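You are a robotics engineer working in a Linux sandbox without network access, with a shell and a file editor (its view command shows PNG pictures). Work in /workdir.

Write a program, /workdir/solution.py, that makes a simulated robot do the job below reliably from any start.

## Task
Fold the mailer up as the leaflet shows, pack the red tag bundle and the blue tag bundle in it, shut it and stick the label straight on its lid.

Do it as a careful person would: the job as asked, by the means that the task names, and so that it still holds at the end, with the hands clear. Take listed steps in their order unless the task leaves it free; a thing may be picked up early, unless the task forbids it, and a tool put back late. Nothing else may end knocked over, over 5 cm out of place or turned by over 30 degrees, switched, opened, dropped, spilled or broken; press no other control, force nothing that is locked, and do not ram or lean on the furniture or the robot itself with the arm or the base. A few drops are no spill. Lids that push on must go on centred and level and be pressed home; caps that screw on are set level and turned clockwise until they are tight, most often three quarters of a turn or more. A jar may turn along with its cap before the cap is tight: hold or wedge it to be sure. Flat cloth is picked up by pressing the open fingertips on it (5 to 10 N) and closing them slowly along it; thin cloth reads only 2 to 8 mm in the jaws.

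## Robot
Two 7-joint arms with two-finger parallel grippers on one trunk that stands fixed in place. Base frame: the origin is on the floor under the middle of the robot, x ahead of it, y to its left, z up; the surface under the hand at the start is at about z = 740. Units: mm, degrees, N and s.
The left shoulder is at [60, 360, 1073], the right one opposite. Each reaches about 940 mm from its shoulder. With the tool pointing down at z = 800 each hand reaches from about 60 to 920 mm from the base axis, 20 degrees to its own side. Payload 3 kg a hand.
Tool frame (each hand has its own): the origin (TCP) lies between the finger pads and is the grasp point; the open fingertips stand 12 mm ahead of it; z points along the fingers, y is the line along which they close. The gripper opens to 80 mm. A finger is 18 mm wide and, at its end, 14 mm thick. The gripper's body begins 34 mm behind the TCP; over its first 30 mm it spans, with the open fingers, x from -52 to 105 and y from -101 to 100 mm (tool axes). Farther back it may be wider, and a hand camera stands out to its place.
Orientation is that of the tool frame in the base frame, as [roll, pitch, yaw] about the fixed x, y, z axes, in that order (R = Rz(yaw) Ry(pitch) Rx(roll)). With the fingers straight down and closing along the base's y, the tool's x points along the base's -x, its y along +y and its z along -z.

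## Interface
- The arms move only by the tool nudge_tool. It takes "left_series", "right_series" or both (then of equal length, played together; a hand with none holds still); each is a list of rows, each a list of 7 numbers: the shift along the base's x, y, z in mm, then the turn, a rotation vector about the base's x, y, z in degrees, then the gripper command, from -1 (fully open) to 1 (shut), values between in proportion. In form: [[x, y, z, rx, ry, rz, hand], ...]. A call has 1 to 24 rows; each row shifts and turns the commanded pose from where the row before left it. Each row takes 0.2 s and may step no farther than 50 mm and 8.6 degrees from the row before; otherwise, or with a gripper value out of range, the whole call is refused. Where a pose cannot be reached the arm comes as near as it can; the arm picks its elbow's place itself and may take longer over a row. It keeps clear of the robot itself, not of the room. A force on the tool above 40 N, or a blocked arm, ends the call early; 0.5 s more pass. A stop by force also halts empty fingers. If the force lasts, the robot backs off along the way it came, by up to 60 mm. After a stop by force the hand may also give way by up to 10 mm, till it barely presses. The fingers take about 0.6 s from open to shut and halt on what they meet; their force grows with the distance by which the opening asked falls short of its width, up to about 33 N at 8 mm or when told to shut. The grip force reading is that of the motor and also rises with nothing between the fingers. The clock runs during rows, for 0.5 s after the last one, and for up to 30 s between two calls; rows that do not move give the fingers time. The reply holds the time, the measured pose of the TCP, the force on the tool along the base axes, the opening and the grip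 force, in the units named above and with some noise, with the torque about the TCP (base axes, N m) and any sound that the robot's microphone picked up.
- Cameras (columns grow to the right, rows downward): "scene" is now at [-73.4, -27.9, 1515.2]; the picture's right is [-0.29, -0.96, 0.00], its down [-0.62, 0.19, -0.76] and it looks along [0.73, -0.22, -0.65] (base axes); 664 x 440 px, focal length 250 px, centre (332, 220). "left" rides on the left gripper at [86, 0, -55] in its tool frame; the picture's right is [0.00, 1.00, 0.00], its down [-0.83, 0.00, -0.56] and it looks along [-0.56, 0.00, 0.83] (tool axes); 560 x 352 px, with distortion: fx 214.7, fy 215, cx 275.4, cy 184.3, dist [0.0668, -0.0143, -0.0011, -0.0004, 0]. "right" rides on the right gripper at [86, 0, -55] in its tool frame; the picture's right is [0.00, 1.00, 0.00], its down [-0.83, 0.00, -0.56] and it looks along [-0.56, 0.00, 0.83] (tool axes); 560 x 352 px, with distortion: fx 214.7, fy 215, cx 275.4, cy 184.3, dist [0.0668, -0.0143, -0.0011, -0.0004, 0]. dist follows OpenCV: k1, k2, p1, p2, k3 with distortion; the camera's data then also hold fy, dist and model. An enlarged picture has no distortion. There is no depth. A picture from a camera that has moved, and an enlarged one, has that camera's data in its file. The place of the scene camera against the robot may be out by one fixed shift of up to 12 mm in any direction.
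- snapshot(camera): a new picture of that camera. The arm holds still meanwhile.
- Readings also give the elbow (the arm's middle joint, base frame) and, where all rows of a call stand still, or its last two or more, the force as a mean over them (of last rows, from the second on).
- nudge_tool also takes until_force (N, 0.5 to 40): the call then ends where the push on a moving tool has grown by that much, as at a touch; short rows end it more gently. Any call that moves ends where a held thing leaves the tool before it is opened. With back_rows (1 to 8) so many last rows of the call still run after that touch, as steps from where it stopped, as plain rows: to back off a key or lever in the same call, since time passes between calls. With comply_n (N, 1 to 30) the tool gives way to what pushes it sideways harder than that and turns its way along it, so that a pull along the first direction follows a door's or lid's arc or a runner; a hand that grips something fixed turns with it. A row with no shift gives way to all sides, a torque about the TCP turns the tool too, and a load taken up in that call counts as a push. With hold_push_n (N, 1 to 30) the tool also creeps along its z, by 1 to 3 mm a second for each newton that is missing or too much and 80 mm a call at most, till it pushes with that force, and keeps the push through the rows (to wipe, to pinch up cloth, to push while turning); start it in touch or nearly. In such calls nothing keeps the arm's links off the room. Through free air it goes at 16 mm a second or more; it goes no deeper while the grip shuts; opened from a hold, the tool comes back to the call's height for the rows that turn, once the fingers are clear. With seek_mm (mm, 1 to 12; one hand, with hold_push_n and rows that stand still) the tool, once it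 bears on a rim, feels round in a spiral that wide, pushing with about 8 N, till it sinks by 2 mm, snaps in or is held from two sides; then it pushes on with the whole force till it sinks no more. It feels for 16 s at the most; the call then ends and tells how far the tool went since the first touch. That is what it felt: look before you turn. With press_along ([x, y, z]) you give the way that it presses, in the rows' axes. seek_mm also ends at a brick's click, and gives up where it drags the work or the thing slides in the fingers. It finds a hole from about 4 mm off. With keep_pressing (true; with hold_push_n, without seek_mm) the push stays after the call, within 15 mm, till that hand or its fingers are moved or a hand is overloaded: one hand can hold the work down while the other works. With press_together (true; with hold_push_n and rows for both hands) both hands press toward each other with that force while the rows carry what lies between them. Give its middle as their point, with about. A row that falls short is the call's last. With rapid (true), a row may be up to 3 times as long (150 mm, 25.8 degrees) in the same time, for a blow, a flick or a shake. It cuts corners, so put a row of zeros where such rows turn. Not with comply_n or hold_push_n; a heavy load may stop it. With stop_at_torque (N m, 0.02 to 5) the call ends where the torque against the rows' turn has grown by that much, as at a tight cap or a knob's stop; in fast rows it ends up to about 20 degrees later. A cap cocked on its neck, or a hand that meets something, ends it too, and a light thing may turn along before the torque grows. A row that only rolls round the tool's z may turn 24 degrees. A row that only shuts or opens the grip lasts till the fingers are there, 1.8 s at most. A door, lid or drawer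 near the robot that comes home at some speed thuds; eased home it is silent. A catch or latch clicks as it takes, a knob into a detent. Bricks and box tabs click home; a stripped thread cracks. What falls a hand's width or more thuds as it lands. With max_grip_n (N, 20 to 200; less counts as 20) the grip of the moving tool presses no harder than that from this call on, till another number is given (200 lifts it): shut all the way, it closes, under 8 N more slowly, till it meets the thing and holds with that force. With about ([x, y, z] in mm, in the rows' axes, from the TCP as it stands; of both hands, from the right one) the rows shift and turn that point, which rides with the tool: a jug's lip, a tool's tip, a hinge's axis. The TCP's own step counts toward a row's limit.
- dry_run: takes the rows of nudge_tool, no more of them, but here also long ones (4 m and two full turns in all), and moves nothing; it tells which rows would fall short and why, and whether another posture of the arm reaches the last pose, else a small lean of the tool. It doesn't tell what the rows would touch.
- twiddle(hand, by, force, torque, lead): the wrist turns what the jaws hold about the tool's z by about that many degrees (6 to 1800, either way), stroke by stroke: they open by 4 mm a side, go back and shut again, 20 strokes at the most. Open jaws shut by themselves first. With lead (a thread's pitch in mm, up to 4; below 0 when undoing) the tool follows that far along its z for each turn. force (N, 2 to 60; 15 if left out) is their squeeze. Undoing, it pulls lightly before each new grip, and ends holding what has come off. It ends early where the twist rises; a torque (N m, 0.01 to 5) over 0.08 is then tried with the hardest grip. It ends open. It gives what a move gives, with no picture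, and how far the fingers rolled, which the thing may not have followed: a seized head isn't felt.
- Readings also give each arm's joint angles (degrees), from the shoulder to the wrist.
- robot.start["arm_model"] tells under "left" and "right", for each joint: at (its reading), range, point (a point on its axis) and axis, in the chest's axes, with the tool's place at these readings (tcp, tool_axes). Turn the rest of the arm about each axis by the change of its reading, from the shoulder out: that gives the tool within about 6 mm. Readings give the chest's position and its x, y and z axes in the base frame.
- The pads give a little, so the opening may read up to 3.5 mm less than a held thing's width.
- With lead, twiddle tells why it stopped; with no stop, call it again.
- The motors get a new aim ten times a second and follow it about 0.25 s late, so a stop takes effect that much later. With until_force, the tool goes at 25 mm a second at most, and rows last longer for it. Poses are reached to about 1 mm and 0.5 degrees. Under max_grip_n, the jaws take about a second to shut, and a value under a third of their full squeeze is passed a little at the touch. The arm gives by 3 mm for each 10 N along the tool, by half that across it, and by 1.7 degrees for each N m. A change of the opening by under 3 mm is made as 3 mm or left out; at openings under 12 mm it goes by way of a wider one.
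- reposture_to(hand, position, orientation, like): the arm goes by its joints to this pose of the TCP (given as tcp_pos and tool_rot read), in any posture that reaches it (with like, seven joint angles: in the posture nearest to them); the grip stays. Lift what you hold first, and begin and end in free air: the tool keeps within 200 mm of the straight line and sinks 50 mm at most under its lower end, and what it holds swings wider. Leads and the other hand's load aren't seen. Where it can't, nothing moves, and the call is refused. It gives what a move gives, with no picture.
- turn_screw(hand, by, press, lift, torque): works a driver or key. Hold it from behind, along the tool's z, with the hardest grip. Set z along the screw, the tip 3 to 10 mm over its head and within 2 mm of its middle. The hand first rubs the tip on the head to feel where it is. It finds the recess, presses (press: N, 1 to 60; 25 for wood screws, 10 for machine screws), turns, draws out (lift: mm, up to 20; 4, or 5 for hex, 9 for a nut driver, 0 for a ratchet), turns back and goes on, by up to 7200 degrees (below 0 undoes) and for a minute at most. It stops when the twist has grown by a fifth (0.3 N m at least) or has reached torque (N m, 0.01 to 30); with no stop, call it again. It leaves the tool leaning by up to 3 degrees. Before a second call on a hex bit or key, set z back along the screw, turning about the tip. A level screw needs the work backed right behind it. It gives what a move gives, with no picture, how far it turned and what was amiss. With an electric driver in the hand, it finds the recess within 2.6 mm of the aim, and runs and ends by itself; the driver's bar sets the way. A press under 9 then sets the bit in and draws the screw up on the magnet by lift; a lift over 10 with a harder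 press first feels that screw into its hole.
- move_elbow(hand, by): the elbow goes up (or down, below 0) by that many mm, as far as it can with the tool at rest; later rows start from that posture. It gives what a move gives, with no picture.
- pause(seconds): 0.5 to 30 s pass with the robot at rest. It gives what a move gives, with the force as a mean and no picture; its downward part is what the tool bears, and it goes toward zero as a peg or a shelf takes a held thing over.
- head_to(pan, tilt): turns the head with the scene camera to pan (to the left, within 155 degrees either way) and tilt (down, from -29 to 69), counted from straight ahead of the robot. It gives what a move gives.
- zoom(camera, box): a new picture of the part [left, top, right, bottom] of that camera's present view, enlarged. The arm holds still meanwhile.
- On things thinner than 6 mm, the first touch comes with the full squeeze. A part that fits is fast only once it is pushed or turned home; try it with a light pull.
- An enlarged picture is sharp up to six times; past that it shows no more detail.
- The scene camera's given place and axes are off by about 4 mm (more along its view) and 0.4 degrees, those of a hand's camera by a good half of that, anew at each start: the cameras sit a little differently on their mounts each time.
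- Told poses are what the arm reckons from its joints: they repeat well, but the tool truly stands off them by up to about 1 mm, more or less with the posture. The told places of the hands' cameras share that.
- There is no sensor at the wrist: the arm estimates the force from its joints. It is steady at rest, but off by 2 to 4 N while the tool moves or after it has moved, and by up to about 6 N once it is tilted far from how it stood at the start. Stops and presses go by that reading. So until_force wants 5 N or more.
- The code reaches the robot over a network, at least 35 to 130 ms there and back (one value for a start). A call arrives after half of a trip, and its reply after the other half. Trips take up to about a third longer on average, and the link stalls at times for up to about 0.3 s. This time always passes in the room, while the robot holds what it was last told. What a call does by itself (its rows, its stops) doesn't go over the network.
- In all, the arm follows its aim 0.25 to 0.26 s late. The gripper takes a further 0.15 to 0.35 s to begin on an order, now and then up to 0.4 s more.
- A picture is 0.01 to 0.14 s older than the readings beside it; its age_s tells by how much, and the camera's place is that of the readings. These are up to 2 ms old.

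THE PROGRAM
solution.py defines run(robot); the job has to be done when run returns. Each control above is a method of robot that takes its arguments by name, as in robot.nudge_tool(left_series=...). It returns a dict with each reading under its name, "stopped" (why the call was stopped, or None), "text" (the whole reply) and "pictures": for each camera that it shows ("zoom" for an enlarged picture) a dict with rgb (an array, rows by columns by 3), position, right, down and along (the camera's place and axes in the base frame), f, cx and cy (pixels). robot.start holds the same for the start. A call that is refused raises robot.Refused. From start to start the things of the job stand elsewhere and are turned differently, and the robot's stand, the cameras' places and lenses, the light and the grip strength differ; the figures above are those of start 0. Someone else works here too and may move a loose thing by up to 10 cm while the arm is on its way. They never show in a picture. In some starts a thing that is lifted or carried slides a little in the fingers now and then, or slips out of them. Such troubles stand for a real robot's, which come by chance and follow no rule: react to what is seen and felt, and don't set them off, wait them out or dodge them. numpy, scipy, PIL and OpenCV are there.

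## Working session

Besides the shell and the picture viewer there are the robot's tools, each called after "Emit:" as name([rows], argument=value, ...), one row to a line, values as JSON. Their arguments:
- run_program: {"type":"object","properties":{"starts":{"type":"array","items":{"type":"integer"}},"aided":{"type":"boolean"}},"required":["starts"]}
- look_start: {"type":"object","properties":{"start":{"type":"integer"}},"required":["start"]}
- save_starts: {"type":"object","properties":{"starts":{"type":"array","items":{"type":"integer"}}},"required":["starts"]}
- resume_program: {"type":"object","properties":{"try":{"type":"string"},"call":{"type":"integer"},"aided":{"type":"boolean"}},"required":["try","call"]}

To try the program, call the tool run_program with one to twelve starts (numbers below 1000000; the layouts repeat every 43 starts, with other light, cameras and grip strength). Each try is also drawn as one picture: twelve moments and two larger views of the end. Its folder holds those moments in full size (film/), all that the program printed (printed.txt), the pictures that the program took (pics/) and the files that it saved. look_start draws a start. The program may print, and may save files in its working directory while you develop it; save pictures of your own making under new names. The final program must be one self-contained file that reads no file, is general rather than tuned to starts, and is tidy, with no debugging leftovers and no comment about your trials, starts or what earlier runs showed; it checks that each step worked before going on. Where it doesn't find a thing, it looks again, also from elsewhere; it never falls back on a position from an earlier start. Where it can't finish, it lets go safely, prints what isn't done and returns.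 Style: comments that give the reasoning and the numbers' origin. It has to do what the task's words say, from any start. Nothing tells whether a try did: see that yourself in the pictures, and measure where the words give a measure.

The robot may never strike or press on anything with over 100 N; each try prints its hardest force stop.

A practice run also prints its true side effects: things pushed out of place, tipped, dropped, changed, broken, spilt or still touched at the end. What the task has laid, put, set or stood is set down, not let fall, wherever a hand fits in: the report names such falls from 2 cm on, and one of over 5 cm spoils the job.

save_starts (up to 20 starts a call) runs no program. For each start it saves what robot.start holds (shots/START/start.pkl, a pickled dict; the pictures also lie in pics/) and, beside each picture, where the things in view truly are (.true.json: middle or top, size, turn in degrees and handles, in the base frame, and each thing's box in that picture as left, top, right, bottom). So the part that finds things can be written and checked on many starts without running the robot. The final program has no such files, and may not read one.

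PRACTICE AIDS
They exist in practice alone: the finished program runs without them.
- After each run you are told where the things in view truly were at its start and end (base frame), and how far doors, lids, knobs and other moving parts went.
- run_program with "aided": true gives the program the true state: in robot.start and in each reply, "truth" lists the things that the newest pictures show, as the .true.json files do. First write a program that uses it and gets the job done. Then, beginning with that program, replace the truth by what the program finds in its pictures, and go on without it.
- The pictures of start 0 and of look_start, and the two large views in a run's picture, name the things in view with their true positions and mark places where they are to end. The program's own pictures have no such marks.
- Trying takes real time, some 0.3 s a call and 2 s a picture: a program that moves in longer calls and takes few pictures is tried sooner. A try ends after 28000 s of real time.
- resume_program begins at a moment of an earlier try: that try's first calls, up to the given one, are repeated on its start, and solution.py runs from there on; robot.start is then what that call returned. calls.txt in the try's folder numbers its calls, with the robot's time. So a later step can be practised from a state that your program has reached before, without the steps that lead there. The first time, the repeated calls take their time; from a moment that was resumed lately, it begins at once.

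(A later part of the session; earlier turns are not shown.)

```bash
cd /workdir; sed -n 1,370p src/e_job.py
```

```text
# ------------------------------------------------------------------ the job

SIDE = {'right': 1, 'left': -1}
OTHER = {'right': 'left', 'left': 'right'}
GRIP_X = 50.0       # the front wall and the tuck flap are pinched this far from the middle
BUNDLE_GRIP = 20    # N; the lightest grip that the robot offers


class Bench:
    """What is known about the table, and the ways to find out."""

    def __init__(self, robot):
        self.arms = Arms(robot)
        self.box, self.folds, self.bundles = None, {}, {}
        self.edge = self.leaflet = self.label = self.whole_view = None

    def rest(self, hand, height=290):
        self.arms.swing_to(hand, at_rest(hand, height), AT_REST)

    def overview(self):
        """The work area from the head; hands that are 460 mm up hide none of it."""
        for hand in HANDS:
            self.rest(hand, 460)
        if self.whole_view is None:
            self.arms.call('head_to', pan=0, tilt=48)
            self.whole_view = self.arms.look('scene')
        return self.arms.zoom(self.whole_view, np.array([580, -40, TABLE]), 680)

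    def hand_views(self):
        """Pictures from both hands that cover the work area between them."""
        for hand, y, camera in (('left', 330, Y), ('right', -330, -Y), ('left', 330, -X), ('right', -330, -X)):
            self.rest(hand)
            self.arms.go(hand, Pose((500, y, TABLE + 290), downward(camera), 80))
            view = self.arms.look(hand)
            self.rest(hand)
            yield view

    def seek(self, what, see, view=None):
        """The first thing that `see` finds, from the head or else from the hands."""
        found = see(view or self.overview())
        views = self.hand_views()
        while not found:
            view = next(views, None)
            if view is None:
                raise Trouble(f'the {what} is nowhere to be seen')
            found = see(view)
        return found

    def seek_blank(self, view=None):
        self.box = self.seek('flat mailer', lambda v: see_blank(v, self.edge), view).frame

    def seek_bundle(self, colour, view=None):
        # Farther left than the left hand's resting place stand other red and blue things.
        self.bundles[colour] = self.seek(colour + ' bundle', lambda v: next(
            (frame for frame in see_bundles(v, colour, self.edge) if frame.y < 560), None), view)

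    def survey(self):
        view = self.overview()
        self.edge = self.seek("table's edge", see_edge, view)
        self.leaflet = see_leaflet(view, self.edge)
        self.seek_blank(view)
        self.label = self.seek('label', see_label, view)
        for colour in ('red', 'blue'):
            self.seek_bundle(colour, view)
        # The head's camera may be out by 20 mm, a hand's by a quarter of that.
        rough = self.edge
        self.edge = next((x for x in map(see_edge, self.hand_views()) if x and abs(x - rough) < 45), None)
        if self.edge is None:
            raise Trouble("the hands' cameras do not find the table's edge where the head's does")

    def calibrate(self):
        """Find how each hand's camera sits, from the flat blank seen with the hand turned two ways.

        Tells whether the blank lay still meanwhile.
        """
        views = []
        self.rest('right')
        for hand in HANDS:
            for camera in (-SIDE[hand] * Y, -X):
                self.arms.go(hand, [Pose(self.box(0, 40, 170) + 30 * camera, downward(camera), 80)] * 2)
                views.append(self.arms.look(hand))
            self.rest(hand)
        fit = Fit(views, MAILER, self.box, mounts=('left', 'left', 'right', 'right'))
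        if fit.support < 600 or fit.bare > .02:
            return False
        self.box = fit.frame
        self.arms.mounts.update(fit.mounts)
        return True

    def measure(self, hand, **loose):
        """Bring the mailer's place and the named folds up to date from where that hand is."""
        loose = {name.replace('_', ' '): spread for name, spread in loose.items()}
        # A fold that has been worked is known to a few degrees; an untouched one is flat.
        loose = {**{name: 3 for name in self.folds}, **loose}
        folds = {name: self.folds.get(name, 0) for name in loose}
        view = self.arms.look(hand)
        fit = Fit([view], MAILER, self.box, folds, loose, reaches=(24, 12, 6, 3, 2))
        if fit.support < 90 or fit.bare > .03:      # it may have been moved: try from where most card shows, too
            start, _ = search(view, view.card - view.table.astype(float), MAILER, folds, self.box, 130, 40)
            other = Fit([view], MAILER, start, folds, loose, reaches=(24, 12, 6, 3, 2))
            fit = max(fit, other, key=Fit.merit)
        if fit.support < 40 or fit.bare > .1:
            raise Trouble('the mailer is not as it should be by now')
        self.box, self.folds = fit.frame, fit.folds
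        return fit

    def unmoved(self, *hands):
        """Whether the mailer still lies where it was measured, as seen from a hand that is about to touch it."""
        fit = Fit([self.arms.look(hand) for hand in hands], MAILER, self.box, self.folds)
        return fit.support >= 25 and fit.bare < .05 and fit.frame.gap(self.box) < 12

    def has_left(self, view, fold, was):
        """Whether the card is gone from where it would stand out, were that fold still at the angle `was`."""
        then, now = (view.cover(MAILER.polygons(self.box, folds)) for folds in ({**self.folds, fold: was}, self.folds))
        beyond = (then > now) & view.clear
        return beyond.sum() > 100 and view.card[beyond].mean() < .5

    def look_down(self, hand, **loose):
        """Measure the mailer from above the upright lid, whose flap reaches up to 214 mm."""
        self.arms.go(hand, [Pose(self.box(0, 0, 260), downward(self.box.way(0, -1)), 80)] * 2)
        return self.measure(hand, **loose)

    def carry_box(self, goal):
        """Take the box to another place by its finished right wall, gripped in front of the wing."""
        arms, start = self.arms, self.box
        grip = lambda box, opening=0, height=44: wall_grip(box, 'right', opening, height, -36)
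        arms.go('right', [grip(start, 30, 245), grip(start, 30, 90), grip(start, 30)] + [grip(start)] * 4)
        arms.go('right', [grip(start.toward(goal, t)) for t in steps(0, 1, .1)])
        arms.go('right', [grip(goal, 30)] * 3 + [grip(goal, 30, 245)])
        self.box = goal


class Bundles(Bench):
    """Moving the tag bundles."""

    def bundle_grip(self, bundle, offset):
        """The left hand's grip across a bundle, `offset` from its middle toward the camera's end."""
        bearing = np.degrees(np.arctan2(*(bundle.origin - SHOULDER['left'])[1::-1]))
        # The last joint is in the middle of its range with the camera 140 degrees round from the arm.
        camera = heading(bearing + 140 + wrap(bundle.yaw - bearing - 140, 180))
        for lean in (0, 8, 15, 22):     # a far bundle is reached with the wrist leaning back
            axes = downward(camera, camera * np.sign(camera @ -heading(bearing)), lean)
            pose = Pose(bundle(0, 0, 5 + TIP * cos(lean) + 9 * sin(lean)) + camera * offset, axes, 70)
            if max(stretch('left', pose), stretch('left', pose.raised(120))) < 700:
                break
        return pose

    def holds_bundle(self):
        return self.arms.aim['left'].opening == 0 and 32 < self.arms.opening('left') < 46

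    def sight_bundle(self, colour, offset, height):
        """Look at a bundle from that height over its grip; tells whether it lies where it was last seen."""
        last = self.bundles[colour]
        self.arms.settle('left', self.bundle_grip(last, offset).raised(height))
        near = [frame for frame in see_bundles(self.arms.look('left'), colour, self.edge) if frame.gap(last, 0) < 150]
        if near:
            self.bundles[colour] = Frame(near[0].x, near[0].y, last.yaw + wrap(near[0].yaw - last.yaw, 180))
        elif height > 100:
            self.seek_bundle(colour)
        return bool(near) and self.bundles[colour].gap(last, 46) < height / 4

    def take_bundle(self, colour, offset):
        """Pick it up; gives the grip as it would be with the bundle lying at the base's origin."""
        arms = self.arms
        for _ in range(8):
            if not (self.sight_bundle(colour, offset, 120) and self.sight_bundle(colour, offset, 40)):
                continue
            bundle = self.bundles[colour]
            grip = self.bundle_grip(bundle, offset)
            with contextlib.suppress(Trouble):      # a finger that lands on it shows in the opening below
                arms.go('left', [grip.raised(25), grip, grip], step=10)
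                arms.grip('left', 0, 5, max_grip_n=BUNDLE_GRIP)
            if self.holds_bundle():
                own = Frame(bundle.x, bundle.y, bundle.yaw + 180 * (grip.axes[:, 0] @ bundle.way(1, 0) < 0))
                return Pose(own.to_own(grip.place), own.axes.T @ grip.axes, 0)
            self.drop_grip(70)
        raise Trouble(f'the {colour} bundle could not be gripped')

    @staticmethod
    def carrying(grip, frame, height):
        """The hand's pose that has the bundle at that frame, with its underside so high."""
        return Pose(frame.to_base(grip.place) + Z * height, frame.axes @ grip.axes, 0)

    def drop_grip(self, opening):
        self.arms.grip('left', opening)
        self.arms.go('left', self.arms.aim['left'].raised(120), max_grip_n=200)

    def park_bundles(self):
        """Set both bundles down to the left of where the mailer is folded."""
        # Another job's parts lie there, from 108 to 302 mm behind the table's edge. The strip before them
        # serves unless it is too near the shoulder for the elbow; then the strip behind them is within reach.
        if self.edge > 360:
            slots = [Frame(self.edge + 52, y, 90) for y in (490, 380)]
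        else:
            slots = [Frame(self.edge + 365, y, 180) for y in (420, 340)]
        for colour, slot in zip(sorted(self.bundles, key=lambda c: self.bundles[c].gap(slots[0], 0)), slots):
            for _ in range(4):
                grip = self.take_bundle(colour, 0)
                # Low, so that a slip is harmless, but over the other bundle; first to the strip, then along it.
                way = [self.arms.aim['left'].raised(26),
                       self.carrying(grip, Frame(slot.x, min(self.bundles[colour].y, slot.y), slot.yaw), 26),
                       self.carrying(grip, slot, 26)]
                self.arms.go('left', way, step=30)
                if self.holds_bundle():
                    self.arms.go('left', [self.carrying(grip, slot, .5)] * 2, step=6)
                    self.drop_grip(60)
                    self.bundles[colour] = slot
                    break
                self.drop_grip(60)
                self.seek_bundle(colour)
            else:
                raise Trouble(f'the {colour} bundle keeps slipping out')

    def pack(self, colour, x):
        """Lay a bundle on the mailer's floor, lengthwise from front to back, at that x."""
        arms = self.arms
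        # Gripped near its front end, the hand stays clear of the lid.
        grip = self.take_bundle(colour, 30)
        at = lambda x, y, z: self.carrying(grip, Frame(*self.box(x, y)[:2], self.box.yaw - 90), z)
        lifted = arms.aim['left'].raised(26)
        arms.go('left', [lifted, lifted.shifted(Y * min(0, 270 - lifted.place[1])),
                         at(-190, -30, 26), at(-150, -70, 80), at(x, -57, 80), at(x, -57, 80)], step=30)
        if self.holds_bundle():
            self.measure('left')
            # The palm meets the front wall's top with the bundle 6 mm over the floor. A bundle that has slid
            # forward in the fingers lands on that wall instead, and is tried again farther in.
            for y in (3, 10, 17):
                arms.go('left', [at(x, y - 30, 78), at(x, y, 74), at(x, y, 74)], step=20)
                arms.feel('left', at(x, y, 8.5))
                if arms.aim['left'].place[2] < at(x, y, 40).place[2]:
                    break
            else:
                raise Trouble(f'the {colour} bundle does not go into the box')
            # Pushed against the back wall, it leaves room for the tuck flap.
            arms.go('left', [arms.aim['left'].shifted(self.box.way(0, 6, .5))] * 2, step=3)
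            arms.grip('left', 45)
        arms.go('left', [at(x, y, z).opened(45) for y, z in ((3, 70), (-20, 230))], max_grip_n=200)

    def fill(self):
        """Pack until both bundles are seen in the box."""
        inside = dict.fromkeys(('red', 'blue'))
        for _ in range(6):
            colour = next(colour for colour, x in inside.items() if x is None)
            # The hand reaches 102 mm to either side of a bundle, lower than the walls' tops.
            if (abs(self.box.to_own(self.bundles[colour].origin)[:2]) < (200, 165)).all():
                self.look_down('right')
                self.carry_box(Frame(*self.box(0, 100)[:2], self.box.yaw))
                self.rest('right')
            self.pack(colour, -30 if any(x is not None and x > 0 for x in inside.values()) else 30)
            view = self.look_down('left').views[0]
            inside = {colour: see_packed(view, colour, self.box) for colour in inside}
            if None not in inside.values():
                return
            self.rest('left')
            if inside[colour] is None:
                self.seek_bundle(colour)
        raise Trouble('the bundles keep slipping out')


def front_pinch(box, fold, opening=0, height=0, tip=0):
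    """The right hand's pinch on the front wall; `tip` raises the floor about the back crease."""
    crease = box(GRIP_X, DEPTH - 2 * DEPTH * cos(tip), height + 2 * DEPTH * sin(tip))
    return Section(crease, box.way(0, 1), box.way(1, 0)).arc(47, fold, fold - 90, opening)


def tuck_pinch(box, hand, fold, opening=0, height=0, back=0, lag=0, pitch=14, x=GRIP_X):
    """A pinch 40 mm up the tuck flap, with the back wall and the lid in one plane at `fold`.

    The flap trails that plane by `lag` degrees; `back` withdraws the hand along the flap.
    """
    s = SIDE[hand]
    section = Section(box(s * x, DEPTH, height), box.way(0, -1), box.way(s, 0))
    u = -(WALL + LID) * cos(fold) - (40 + back) * cos(fold - lag)
    h = (WALL + LID) * sin(fold) + (40 + back) * sin(fold - lag)
    return section.pose(u, h + HALF_CARD, fold - lag - 90, opening, pitch=pitch)


def holder(box, hand, opening=0, height=0):
    """The pinch that holds the lid upright, with the wrist leaning away from the other hand.

    The lid's crease gives by 4 degrees, so the back wall then leans out by 2 or 3: the side walls'
    tops only fit between front and back wall while these do not lean in.
    """
    return tuck_pinch(box, hand, 90.3, opening, height, lag=-1.2, pitch=25)


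def ear_pose(box, hand, end, wall, fold, radius, height, opening, across=0, ahead=0, yaw=None, pitch=0):
    """A tool point (see Section.pose) on an ear, `radius` from its crease and `height` up the wall.

    `end` is 1 for the back wall and -1 for the front one, which stands at `wall` degrees.
    """
    s, yaw = SIDE[hand], fold if yaw is None else yaw
    up = box.way(0, end * cos(wall), sin(wall))
    along = lambda a: box.way(s * cos(a), -end * sin(wall) * sin(a), cos(wall) * sin(a))
    axes = tool_axes(-up * cos(pitch) - along(yaw) * sin(pitch), end * along(yaw))
    point = box(85 * s, DEPTH * end, HALF_CARD) + up * height + along(fold) * radius
    return Pose(point - along(yaw - 90) * across - axes[:, 2] * ahead, axes, opening)


def wall_grip(box, hand, opening=0, height=44, y=-8):
    return Pose(box(85 * SIDE[hand], y, height), downward(box.way(0, -1)), opening)


class Folding(Bundles):
    """Folding the blank into an open box.

    A crease keeps about two thirds of what it is bent beyond 14 degrees, so whatever has to
    stand by itself is bent well past its place and then let back.
    """

    def pinches(self, hand, what):
        if not 1.5 < self.arms.opening(hand) < 6:       # the card reads 2.8 mm, empty jaws 0
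            raise Trouble(f'the {hand} hand has not got the {what}')

    def stations(self):
        """Where the mailer lies for the first folds, for its right side and for its left side."""
        # 590 mm out, both arms work round it with room to spare; a forearm passes up to 210 mm behind it.
        x = min(590, self.leaflet - 228)
        # The feeder ends 75 mm left of the label; at the three stations the right hand reaches out that low
        # by 215, 335 and 205 mm.
        clear = self.label.y + 75 + 10
        return (Frame(490 + (self.edge - 285) * .35, max(0, clear + 215), -22),
                Frame(x, max(50, clear + 335), -62), Frame(x, max(-50, clear + 205), -108))

    def slide_blank(self, goal, near, straight):
        """Drag the blank with one fingertip pair of each hand until it is that near to the goal."""
        # Leaning outward keeps the wrists apart; leaning more, the left camera would graze the parts beside it.
        arms, lean = self.arms, {'left': 10, 'right': 16}
        for _ in range(12):
            middle, target = self.box(0, 40), goal(0, 40)     # 105 mm round this point there is card all over
            way, twist = target - middle, wrap(goal.yaw - self.box.yaw)
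            if abs(way[0]) < near and abs(way[1]) < 2 * near and abs(twist) < straight:
                return
            # The card lags the fingers by a tenth of the way and a quarter of the turn.
            length = np.linalg.norm(way)
            way *= 1 + min(.1 * length + 4, 12) / max(length, 4)
            twist = np.clip(1.25 * twist + 8 * np.sign(twist) * (abs(twist) > 4), -70, 70) * (abs(twist) > straight / 2)

            # Where the right hand would meet the feeder, it pulls alone, at the middle.
            alone = np.linalg.norm(middle - 105 * heading(90 - twist / 2) - 55 * Y - self.label(0, 40)) < 205
            twist, aside = (0, {'left': 105 * Y + 10 * Z, 'right': 105 * Y}) if alone else (twist, dict.fromkeys(HANDS, 0))

            def hands(shares, z):
                return {hand: [Pose(middle + way * t - SIDE[hand] * 105 * heading(90 + twist * (t - .5)) + aside[hand] + Z * z,
                                    downward(-SIDE[hand] * Y, -SIDE[hand] * Y, lean[hand]), 0) for t in shares] for hand in HANDS}

            arms.move(**hands([0, 0], 150))
            if self.follow_blank() > 15:        # it has been moved meanwhile
                continue
            arms.move(**hands([0, 0], 23))
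            arms.sync(*HANDS)
            arms.move(**hands([0, 0], 14.3), step=3)      # 2.5 mm into the card presses with about 8 N
            with contextlib.suppress(Trouble):      # a stroke that is cut short only leaves more for the next
                arms.move(**hands(steps(0, 1, 8 / (length + 105 * abs(np.radians(twist)) + 1)), 14.3))
            arms.move(**{hand: arms.aim[hand].raised(10) for hand in HANDS}, step=4)
            arms.move(**{hand: [arms.aim[hand].raised(125)] * 2 for hand in HANDS})
            turned = Frame(0, 0, self.box.yaw + .75 * twist)
            middle = (arms.aim['left'].place + arms.aim['right'].place) / 2 - aside['right']
            self.box = Frame(*(middle - .07 * way - turned.way(0, 40))[:2], turned.yaw)
            self.follow_blank()
        raise Trouble('the blank does not slide into place')

    def follow_blank(self):
        """Find the blank under the raised hands; gives how far it lay from where it was thought to."""
        views, guess = [self.arms.look(hand) for hand in HANDS], self.box
        start, _ = search(views[0], views[0].card - views[0].table.astype(float), MAILER, {}, guess, 120, 40)
        fit = Fit(views, MAILER, start)
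        if fit.support > 140 and fit.bare < .04:
            self.box = fit.frame
        else:
```

```bash
cd /workdir; sed -n 371,729p src/e_job.py
```

```text
            self.seek_blank()
        return self.box.gap(guess)

    def bring_to_edge(self):
        """A flat card cannot be pinched off the table, so slide its front wall out over the edge."""
        # It sweeps a circle of 240 mm radius when it turns, so it is turned where the table is clear.
        clear = Frame(min(max(self.edge + 130, 470), self.leaflet - 255), 40, self.box.yaw)
        if abs(wrap(self.box.yaw + 90)) > 25:
            self.slide_blank(Frame(*clear(0, -40)[:2], clear.yaw), 40, 180)
            self.slide_blank(Frame(clear.x - 40, clear.y, -90), 60, 30)
        # 35 mm of overhang suits the finger. Nearer than 256 mm the hand would meet the robot's base plate,
        # and farther out than 380 mm the wrist has no room.
        self.slide_blank(Frame(np.clip(self.edge - 35, 256, 380) + 111, 94, -90), 7, 7)

    def hook_front(self):
        """Hook the front wall up from below and pinch it; tells whether the blank was still in place for that."""
        arms, box = self.arms, self.box
        section = Section(box(GRIP_X, DEPTH), box.way(0, 1), box.way(1, 0))
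        hook = lambda fold, out=0: section.arc(165 + out, fold, np.interp(fold, (0, 9), (-21, -27)), 56, -28, TIP - 15)
        hold = lambda z, y=88: Pose(box(-48, y, z), downward(box.way(0, -1), box.way(0, 1), 35), 80)
        arms.swing_to('left', hold(200, 140), (-22, 56, 50, 105, -25, 72, 30))
        arms.swing_to('right', hook(-1, 15).raised(170), (15, 40, 40, 133, -105, 40, 52))
        arms.move(left=[hold(45)] * 2, right=[hook(-1, 15).raised(45)] * 2)
        if not self.unmoved(*HANDS):
            arms.move(**{hand: arms.aim[hand].raised(130) for hand in HANDS})
            return False
        arms.move(left=[hold(26)] * 2, right=[hook(-1, 15)] * 2, step=20)
        arms.sync(*HANDS)
        arms.move(left=[hold(13)] * 2, right=[hook(-1)] * 2, step=6)
        # With the back wall held down, floor and front wall rise as one, till the jaws can close on them.
        arms.go('right', [hook(fold) for fold in steps(-1, 58, 3)])
        arms.go('right', [front_pinch(box, 63, 20, tip=56)] + [front_pinch(box, 63, tip=56)] * 4)
        self.pinches('right', 'front wall')
        arms.wait(3)
        arms.go('right', [front_pinch(box, 63, tip=tip) for tip in steps(56, 30, 5)])
        arms.go('left', [hold(40, 98), hold(200, 140)])
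        self.rest('left')
        return True

    def get_hold(self):
        for _ in range(4):
            self.bring_to_edge()
            if self.calibrate() and self.hook_front():
                return
            self.seek_blank()
        raise Trouble("the blank does not stay at the table's edge")

    def front_wall(self):
        """Crease the pinched front wall and take the blank by it to the first station."""
        arms, box = self.arms, self.box
        # Set the floor down on the table; the last 3 degrees slowly, as a pinched crease is stiff.
        box = Frame(max(box.x, self.edge + 110), box.y, box.yaw)
        arms.go('right', [front_pinch(box, 70, tip=tip) for tip in (30, *steps(30, 3, 5), *steps(3, 0, .75))], step=15)
        arms.go('right', [front_pinch(box, fold) for fold in (*steps(70, 126, 5), *steps(126, 80, 6))])
        self.box, self.folds = self.stations()[0], {'front': 80, 'back': 25, 'lid': 0, 'tuck': 0}
        # A low elbow would swing out to the room's wall on the way; 1305 mm is near the top of its circle.
        arms.call('move_elbow', hand='right', by=max(5, 1305 - arms.reply['right_elbow'][2]))
        arms.go('right', [front_pinch(box.toward(self.box, t), 80, height=1) for t in steps(0, 1, .08)], step=20)
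        self.pinches('right', 'front wall')

    def take_lid(self):
        """The first fold has left the back wall and the lid some 25 degrees up: pinch the tuck flap there."""
        arms = self.arms
        arms.swing_to('left', tuck_pinch(self.box, 'left', 24, back=60, lag=-15).raised(120), (10, 40, 0, 110, 60, 90, -60))
        arms.grip('left', 80)
        self.measure('left', back=8)
        at = lambda *rest, **options: tuck_pinch(self.box, 'left', 24, *rest, lag=-10, **options)
        arms.go('left', [at(80, back=60), at(80)])
        arms.grip('left', 0)
        self.pinches('left', 'tuck flap')

    def crease_front(self):
        """The hand cannot roll far enough with the wall pinched, so one fingertip lays it nearly flat."""
        arms, box = self.arms, self.box

        def push(fold, x=-20):
            u, h = -42 * cos(fold) - HALF_CARD * sin(fold), 42 * sin(fold) + HALF_CARD * (1 - cos(fold))
            return Section(box(x, -DEPTH), box.way(0, 1), box.way(1, 0)).pose(u, h, 0, 30, -15, TIP)

        arms.go('right', [front_pinch(box, 75)] + [front_pinch(box, 75, 30)] * 3 + [push(62, GRIP_X), push(62)])
        arms.go('right', [push(fold) for fold in (*steps(62, 125, 6), *steps(125, 152, 3))])
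        for fold in (158, 164, 170):    # from 140 degrees on the ears bear on the side flaps and give slowly
            arms.go('right', [push(fold - 3), push(fold)])
            arms.wait(2)
        arms.go('right', [push(fold) for fold in steps(170, 72, 7)] + [front_pinch(box, 86, 30)])
        arms.grip('right', 0)
        self.pinches('right', 'front wall')
        self.folds.update({'front': 87, 'right front ear': -30, 'left front ear': -30})

    def back_wall(self):
        """Raise the back wall by the tuck flap, on the way to the second station, and crease it there."""
        arms, start, goal = self.arms, self.box, self.stations()[1]
        arms.go('left', [tuck_pinch(start, 'left', fold, height=-1, lag=np.interp(fold, (24, 36), (-10, 0)))
                         for fold in steps(24, 55, 4)])
        way = [(Frame(*start.toward(goal, t * t).origin[:2], start.toward(goal, t).yaw), 55 + 35 * t)
               for t in steps(0, 1, .07)]
        arms.move(left=[tuck_pinch(box, 'left', fold) for box, fold in way],
                  right=[front_pinch(box, 86, height=1) for box, _ in way], step=20)
        self.pinches('left', 'tuck flap')
        arms.wait(2)
        # Ease the crease's spring off, or it would tip the box backward once the front is free.
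        arms.go('left', [tuck_pinch(goal, 'left', 83, height=-1), tuck_pinch(goal, 'left', 76, height=-2, lag=-7)])
        self.box, self.folds['back'] = goal, 76
        arms.go('right', [front_pinch(goal, 86)] + [front_pinch(goal, 86, 40)] * 3 + [front_pinch(goal, 86, 40).backed(45)])
        arms.go('right', [self.over_flap('right', 150)] * 2)
        self.measure('right', right_front_ear=20, left_front_ear=20)
        arms.settle('right', self.over_flap('right', 24))
        arms.go('right', [self.over_flap('right', 12)] * 2, step=4)
        x = -self.box.to_own(arms.pose('left').place)[0]
        at = lambda fold, opening=0: tuck_pinch(self.box, 'left', fold, opening, x=x,
                                                lag=np.interp(fold, (76, 90, 100, 149), (-7, 0, 0, 14)))
        arms.go('left', [at(fold) for fold in steps(76, 149, 5)])
        arms.wait(4)
        arms.go('left', [at(fold) for fold in steps(149, 90, 5)])
        self.renew_hold('left')
        self.folds['back'] = 90
        arms.go('right', self.over_flap('right', 30))

    def renew_hold(self, hand):
        """Loosen the pinch on the tuck flap, so that the box settles on the table, and take it afresh."""
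        self.arms.go(hand, [self.arms.aim[hand].opened(30)] * 3 + [holder(self.box, hand, 30)])
        self.arms.go(hand, [holder(self.box, hand)] * 4 + [holder(self.box, hand, height=-1)])
        self.pinches(hand, 'tuck flap')

    def over_flap(self, hand, height):
        """Over the end of that side's flat flap, looking at the box; at 12 mm the fingertips hold it down."""
        s = SIDE[hand]
        return Pose(self.box(180 * s, 0, height), downward(self.box.way(s, 0)), 56)

    def inspect_side(self, hand, **loose):
        self.arms.go(hand, [self.over_flap(hand, 150)] * 2)
        return self.measure(hand, **loose)

    def back_ear(self, hand):
        arms, box, s = self.arms, self.box, SIDE[hand]

        def push(fold):
            # The outer finger pushes the ear. The pitch keeps the hand off the lid and its wing, and from
            # -12 degrees on the plug on the hand's back passes in front of the wing.
            by = lambda folds, values: np.interp(fold, folds, values)
            opening = by((0, 20, 60, 90, 130), (80, 62, 72, 72, 28))
            return ear_pose(box, hand, 1, 88, fold, by((0, 90, 130), (42, 43, 42)), by((0, 20, 45), (24, 32, 36)), opening,
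                            opening / 2 - by((90, 130), (HALF_CARD, 7)), 8, np.clip(fold, 0, 90),
                            by((0, 20, 45, 60, 90, 130), (34, 37, 27, 20, 19, 22)))

        outside = push(-12).shifted(box.way(60 * s, 0, 45))
        arms.swing_to(hand, outside.raised(120), (-14, 42, 39, 91, 5, 63, -100))
        arms.go(hand, outside)
        arms.settle(hand, push(-12))
        arms.go(hand, [push(fold) for fold in steps(-12, 128, 6)])
        arms.wait(4)
        arms.go(hand, [push(fold) for fold in steps(128, 70, 10)] + [push(70).shifted(box.way(10 * s, -30, 90))])

    def front_ear(self, hand):
        arms, box = self.arms, self.box
        pinch = lambda fold, opening=0, height=38: ear_pose(box, hand, -1, 90, fold, 35, height, opening)
        arms.go(hand, [pinch(-15, 76, 120), pinch(-15, 76)])     # turned like this, the hand comes down clear of the wing
        arms.grip(hand, 0)
        self.pinches(hand, 'front ear')

        def sweep(fold, height=38):
            # Beyond square, the outer finger's front corner pushes on alone. An ear that stuck out over
            # the side flap would be lifted by it, and would tip the front wall outward.
            corner = ear_pose(box, hand, -1, 90, fold, np.interp(fold, (90, 120), (26, 38)), height, 24, 12 - HALF_CARD, yaw=90)
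            return corner.shifted(box.way(0, 9 - HALF_CARD * cos(fold)))

        arms.go(hand, [pinch(fold) for fold in steps(-15, 90, 7)] + [pinch(90, 8), sweep(90), sweep(90)])
        arms.go(hand, [sweep(fold) for fold in steps(90, 152, 6)])
        arms.wait(3)
        arms.go(hand, [sweep(fold) for fold in steps(152, 78, 8)] + [sweep(78, 110)])

    def ears(self, hand):
        """Turn that side's two ears in; the other hand holds the lid."""
        back, front = hand + ' back ear', hand + ' front ear'
        to_do = [(back, 0, self.back_ear), (front, -28, self.front_ear)]
        self.inspect_side(hand)
        for _ in range(2):
            for _, _, turn_in in to_do:
                turn_in(hand)
            self.folds.update({back: 75, front: 88})
            view = self.inspect_side(hand, **{back: 15, front: 15}).views[0]
            to_do = [(ear, was, turn_in) for ear, was, turn_in in to_do if not self.has_left(view, ear, was)]
            if not to_do:
                return
        raise Trouble(f'the {to_do[0][0]} does not stay turned in')

    def lift_flap(self, hand):
        """Get a finger under that side's flap, while the other hand tips the box, and crease it upward."""
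        arms, box, s, other = self.arms, self.box, SIDE[hand], OTHER[hand]
        section = Section(box(WIDTH * s, 0), box.way(-s, 0), box.way(0, -1))
        # Rolled by 35 degrees, the lower finger reaches 24 mm in under an edge that is 30 mm up.
        hook = lambda x: section.pose(WIDTH - x, 30, -35, 76, -38, TIP - 24)
        held = arms.aim[other]
        tipped = lambda deg: held.raised(.5).turned(box(-211 * s, 0), box.way(0, -s), deg)

        def lift(fold):
            opening = np.interp(fold, (25, 50), (76, 24))
            return section.arc(120, fold, -35, opening, -opening / 2, TIP - 24, pitch=np.interp(fold, (30, 70), (0, 10)))

        arms.swing_to(hand, hook(234).raised(170), (5, 40, 10, 110, -10, 50, -10))
        # 6 degrees would do, but a box that turns in the pinch by 4 takes its flap 20 mm away and 30 mm down.
        arms.move(**{hand: hook(234), other: tipped(10)})
        arms.go(hand, [hook(190)] * 2, step=10)
        arms.move(**{hand: [hook(190).shifted(box.way(1.5 * k * s, 0, 2.5 * k)) for k in range(1, 8)] + [lift(24)],
                     other: [tipped(deg) for deg in steps(10, 0, 1.5)] + [held]})
        arms.go(hand, [lift(fold) for fold in steps(24, 82, 4)])
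        arms.wait(3)
        arms.go(hand, [lift(fold) for fold in steps(82, 42, 8)] + [lift(38).opened(50), lift(38).opened(50).backed(40)])

    def raise_side(self, hand):
        arms, outer, other = self.arms, hand + ' outer', OTHER[hand]
        for _ in range(3):
            self.lift_flap(hand)
            self.pinches(other, 'tuck flap')
            self.folds[outer] = 42
            arms.go(hand, [self.over_flap(hand, 170).shifted(self.box.way(30 * SIDE[hand], 0))] * 2)
            view = self.measure(hand, **{outer: 15}).views[0]
            if np.linalg.norm(arms.pose(other).place - holder(self.box, other).place) > 6:     # it slid in the pinch
                self.renew_hold(other)
                self.measure(hand)
            if self.has_left(view, outer, 0):
                return
        raise Trouble(f'the {hand} side flap does not come up')

    def roll_side(self, hand):
        """Stand the flap up and roll its inner wall over the ears."""
        arms, box, s = self.arms, self.box, SIDE[hand]
        section = Section(box(WIDTH * s, -8), box.way(-s, 0), box.way(0, -1))
        back = 25 + FINGER      # the inner finger's back does the pushing

        def push(fold, out=0):
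            # The jaws open only on the way up, which keeps the low side of the hand in from the feeder.
            u = -104 * cos(fold) - HALF_CARD * sin(fold) - np.interp(fold, (35, 75), (14, 0)) - out
            opening = np.interp(fold, (42, 70), (14, 50))
            return section.pose(u, HALF_CARD + 104 * sin(fold), -30, opening, opening / 2 + FINGER, TIP, pitch=8)

        def over(fold):
            radius = np.interp(fold, (0, 90), (47, 58))
            return section.pose(radius * sin(fold) - HALF_CARD * cos(fold), RIM + radius * cos(fold) + HALF_CARD * sin(fold),
                                np.interp(fold, (0, 80), (-30, 0)), 50, back, TIP, pitch=np.interp(fold, (40, 90), (8, 4)))

        # The outer finger's face stands at u while the inner one sweeps the inner wall down.
        astride = lambda u, z, opening: section.pose(u, z, 0, opening, -opening / 2, TIP, pitch=4)
        arms.go(hand, push(38, 16).raised(70))
        arms.settle(hand, push(38, 16))
        arms.go(hand, [push(fold) for fold in steps(34, 90, 5)] + [over(fold) for fold in steps(0, 90, 7)])
        arms.go(hand, [astride(-5, 42, 50), astride(-3, 42, 50), astride(-3, 24, 50)], step=4)
        arms.go(hand, [astride(-2, 20, 38)] * 2 + [astride(-2, 18, 26)] * 3)
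        if arms.opening(hand) > 30:
            raise Trouble(f'the {hand} inner wall does not go down')

    def lock_side(self, hand):
        """Press the inner wall's two tabs into the floor, with the jaws still astride the wall."""
        arms, box = self.arms, self.box
        # Here z is the height of the palm, which meets the wall's top at 61 mm and presses with 20 N at 48.
        home = lambda z, opening: wall_grip(box, hand, opening, z - PALM)
        # The slots leave the tabs 1.4 mm of play, and under a load the tabs do not slide. So the jaws shut to
        # centre the wall, set the tabs over the slots with an opening near 10 mm, and only then does the palm press.
        # The jaws meet an opening to within a millimetre, hence the several tries.
        arms.heard = ''
        for opening in (10.2, 0, 10.8, 9.8, 11.4) * 2:
            arms.go(hand, [home(63, 0)] * 4 + [home(63, 15)] * 3 + [home(63, opening)] * 5)
            with contextlib.suppress(Trouble):      # tabs that stand on the floor stop the press
                arms.go(hand, [home(z, opening) for z in (60, 57, 55, 53, 51, 50, 50)]
                        + [home(z, 14) for z in (50, 50, 50, 49.5, 49, 48, 48)], until_force=35)
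            arms.go(hand, [home(z, 14) for z in (58, 63)])
            if arms.heard.count('click') >= 2:
                break
        else:
            raise Trouble(f"the {hand} wall's tabs do not click into the floor")
        arms.go(hand, [home(66, 24)] * 3 + [wall_grip(box, hand, 24)])
        self.folds.update({f'{hand} {name}': 90 for name in ('outer', 'top', 'inner', 'front ear', 'back ear')})

    def leave_tuck(self, hand):
        held = self.arms.aim[hand].opened(40)
        self.arms.go(hand, [held] * 3 + [held.backed(50), held.backed(50).shifted(self.box.way(150 * SIDE[hand], 0, 20))])

    def put_back(self, **loose):
        """Find the open box from above and, if it has been moved, put it where both arms can work on it."""
        for hand in HANDS:
            self.rest(hand)
        for _ in range(3):
            self.look_down('right', **loose)
            if self.box.gap(self.stations()[2]) < 30 or self.folds['lid'] > 10:     # a lowered lid bars the grip
                self.arms.go('right', self.over_flap('right', 290))
                return
            self.carry_box(self.stations()[2])
        raise Trouble('the box does not stay in its place')

    def take_tuck(self, hand):
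        arms = self.arms
        for _ in range(3):
            # The flap is pinched where it stands, or the box would slide; pressed down, it can be drawn upright.
            lean = self.folds['back'] + self.folds['lid'] - 91.5
            at = holder(self.box, hand, 60, 1).shifted(self.box.way(0, -(LID + 40) * sin(np.clip(lean, -5, 8))))
            arms.swing_to(hand, at.backed(50).shifted(self.box.way(60 * SIDE[hand], 0, 10)), AT_TUCK)
            arms.go(hand, [at.backed(50)] * 2)
            if self.box.gap(self.stations()[2]) < 30 and self.unmoved(hand):
                with contextlib.suppress(Trouble):
                    arms.go(hand, [at] + [at.opened(0)] * 5 + [at.opened(0).raised(-2)] * 2 + [holder(self.box, hand, height=-1)])
                    return self.pinches(hand, 'tuck flap')
            self.leave_tuck(hand)
            self.put_back()
        raise Trouble(f'the {hand} hand does not get hold of the tuck flap')

    def change_sides(self):
        """Take the box by its finished wall to the third station, where the hands swap their roles."""
        arms, start = self.arms, self.box
        arms.go('right', [wall_grip(start, 'right')] * 4)
        self.leave_tuck('left')
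        self.box = self.stations()[2]
        arms.go('right', [wall_grip(start.toward(self.box, t), 'right') for t in steps(0, 1, .1)])
        arms.go('right', [wall_grip(self.box, 'right', 30)] * 3 + [wall_grip(self.box, 'right', 30, 90)])
        self.inspect_side('right')
        self.take_tuck('right')

    def wing(self, hand, start=-15, lid=0):
        """Turn that side's wing in from the fold `start`, with the hand pointing at it from the side."""
        arms, box, s = self.arms, self.box, SIDE[hand]

        def push(fold, opening, radius=47):
            # The front finger's tip rolls on the wing's outer face: with its back up to 90 degrees, then its pad.
            across, radius = (opening / 2 + FINGER, radius) if fold <= 90 else (opening / 2, radius - FINGER)
            x = 77 + radius * cos(fold) + HALF_CARD * sin(fold) + 9 * sin(25)
            y = 52.5 - radius * sin(fold) + HALF_CARD * cos(fold)
            upright = Pose(box(s * x, y + across, 120), tool_axes(box.way(-s * cos(25), 0, -sin(25)), Z), opening)
            return upright.backed(TIP).turned(box(0, DEPTH, RIM), box.way(1, 0), lid)

        before = lambda fold: push(fold, np.interp(fold, (0, 70), (20, 48)), np.interp(fold, (-15, 0, 90), (45, 43, 47)))
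        beyond = lambda fold: push(fold, np.interp(fold, (90, 125, 156), (48, 34, 16)))
        outside = before(start).shifted(box.way(45 * s, 0))
        arms.swing_to(hand, outside.raised(30), (5, 45, -10, 100, 80, 70, -20))
        arms.go(hand, outside)
        arms.settle(hand, before(start))
        arms.go(hand, [*map(before, steps(start, 90, 8)), *map(beyond, steps(90, 156, 8))])
        arms.wait(2)
        arms.go(hand, [*map(beyond, steps(156, 91, 10))]
                + [beyond(91).shifted(box.way(x * s, 0, z)) for x, z in ((60, 0), (90, 190))])
        self.folds[hand + ' wing'] = 90

    def wings(self):
        self.arms.go('left', wall_grip(self.box, 'left', 24, 90))
        self.inspect_side('left')
        self.wing('left')
        self.leave_tuck('right')
        self.take_tuck('left')
        self.inspect_side('right')
        self.wing('right')
        self.leave_tuck('left')

    def set_wings(self):
        """A wing that sticks out would land on the side wall and keep the lid from shutting."""
        for _ in range(4):
            self.put_back(right_wing=15, left_wing=15, lid=10)
            hand = min(HANDS, key=lambda hand: self.folds[hand + ' wing'])
            if self.folds[hand + ' wing'] > 82 or self.folds['lid'] > 35:       # by then the wings are inside
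                return
            self.wing(hand, self.folds[hand + ' wing'] - 20, self.folds['lid'])
        raise Trouble("the lid's wings do not stay turned in")
```

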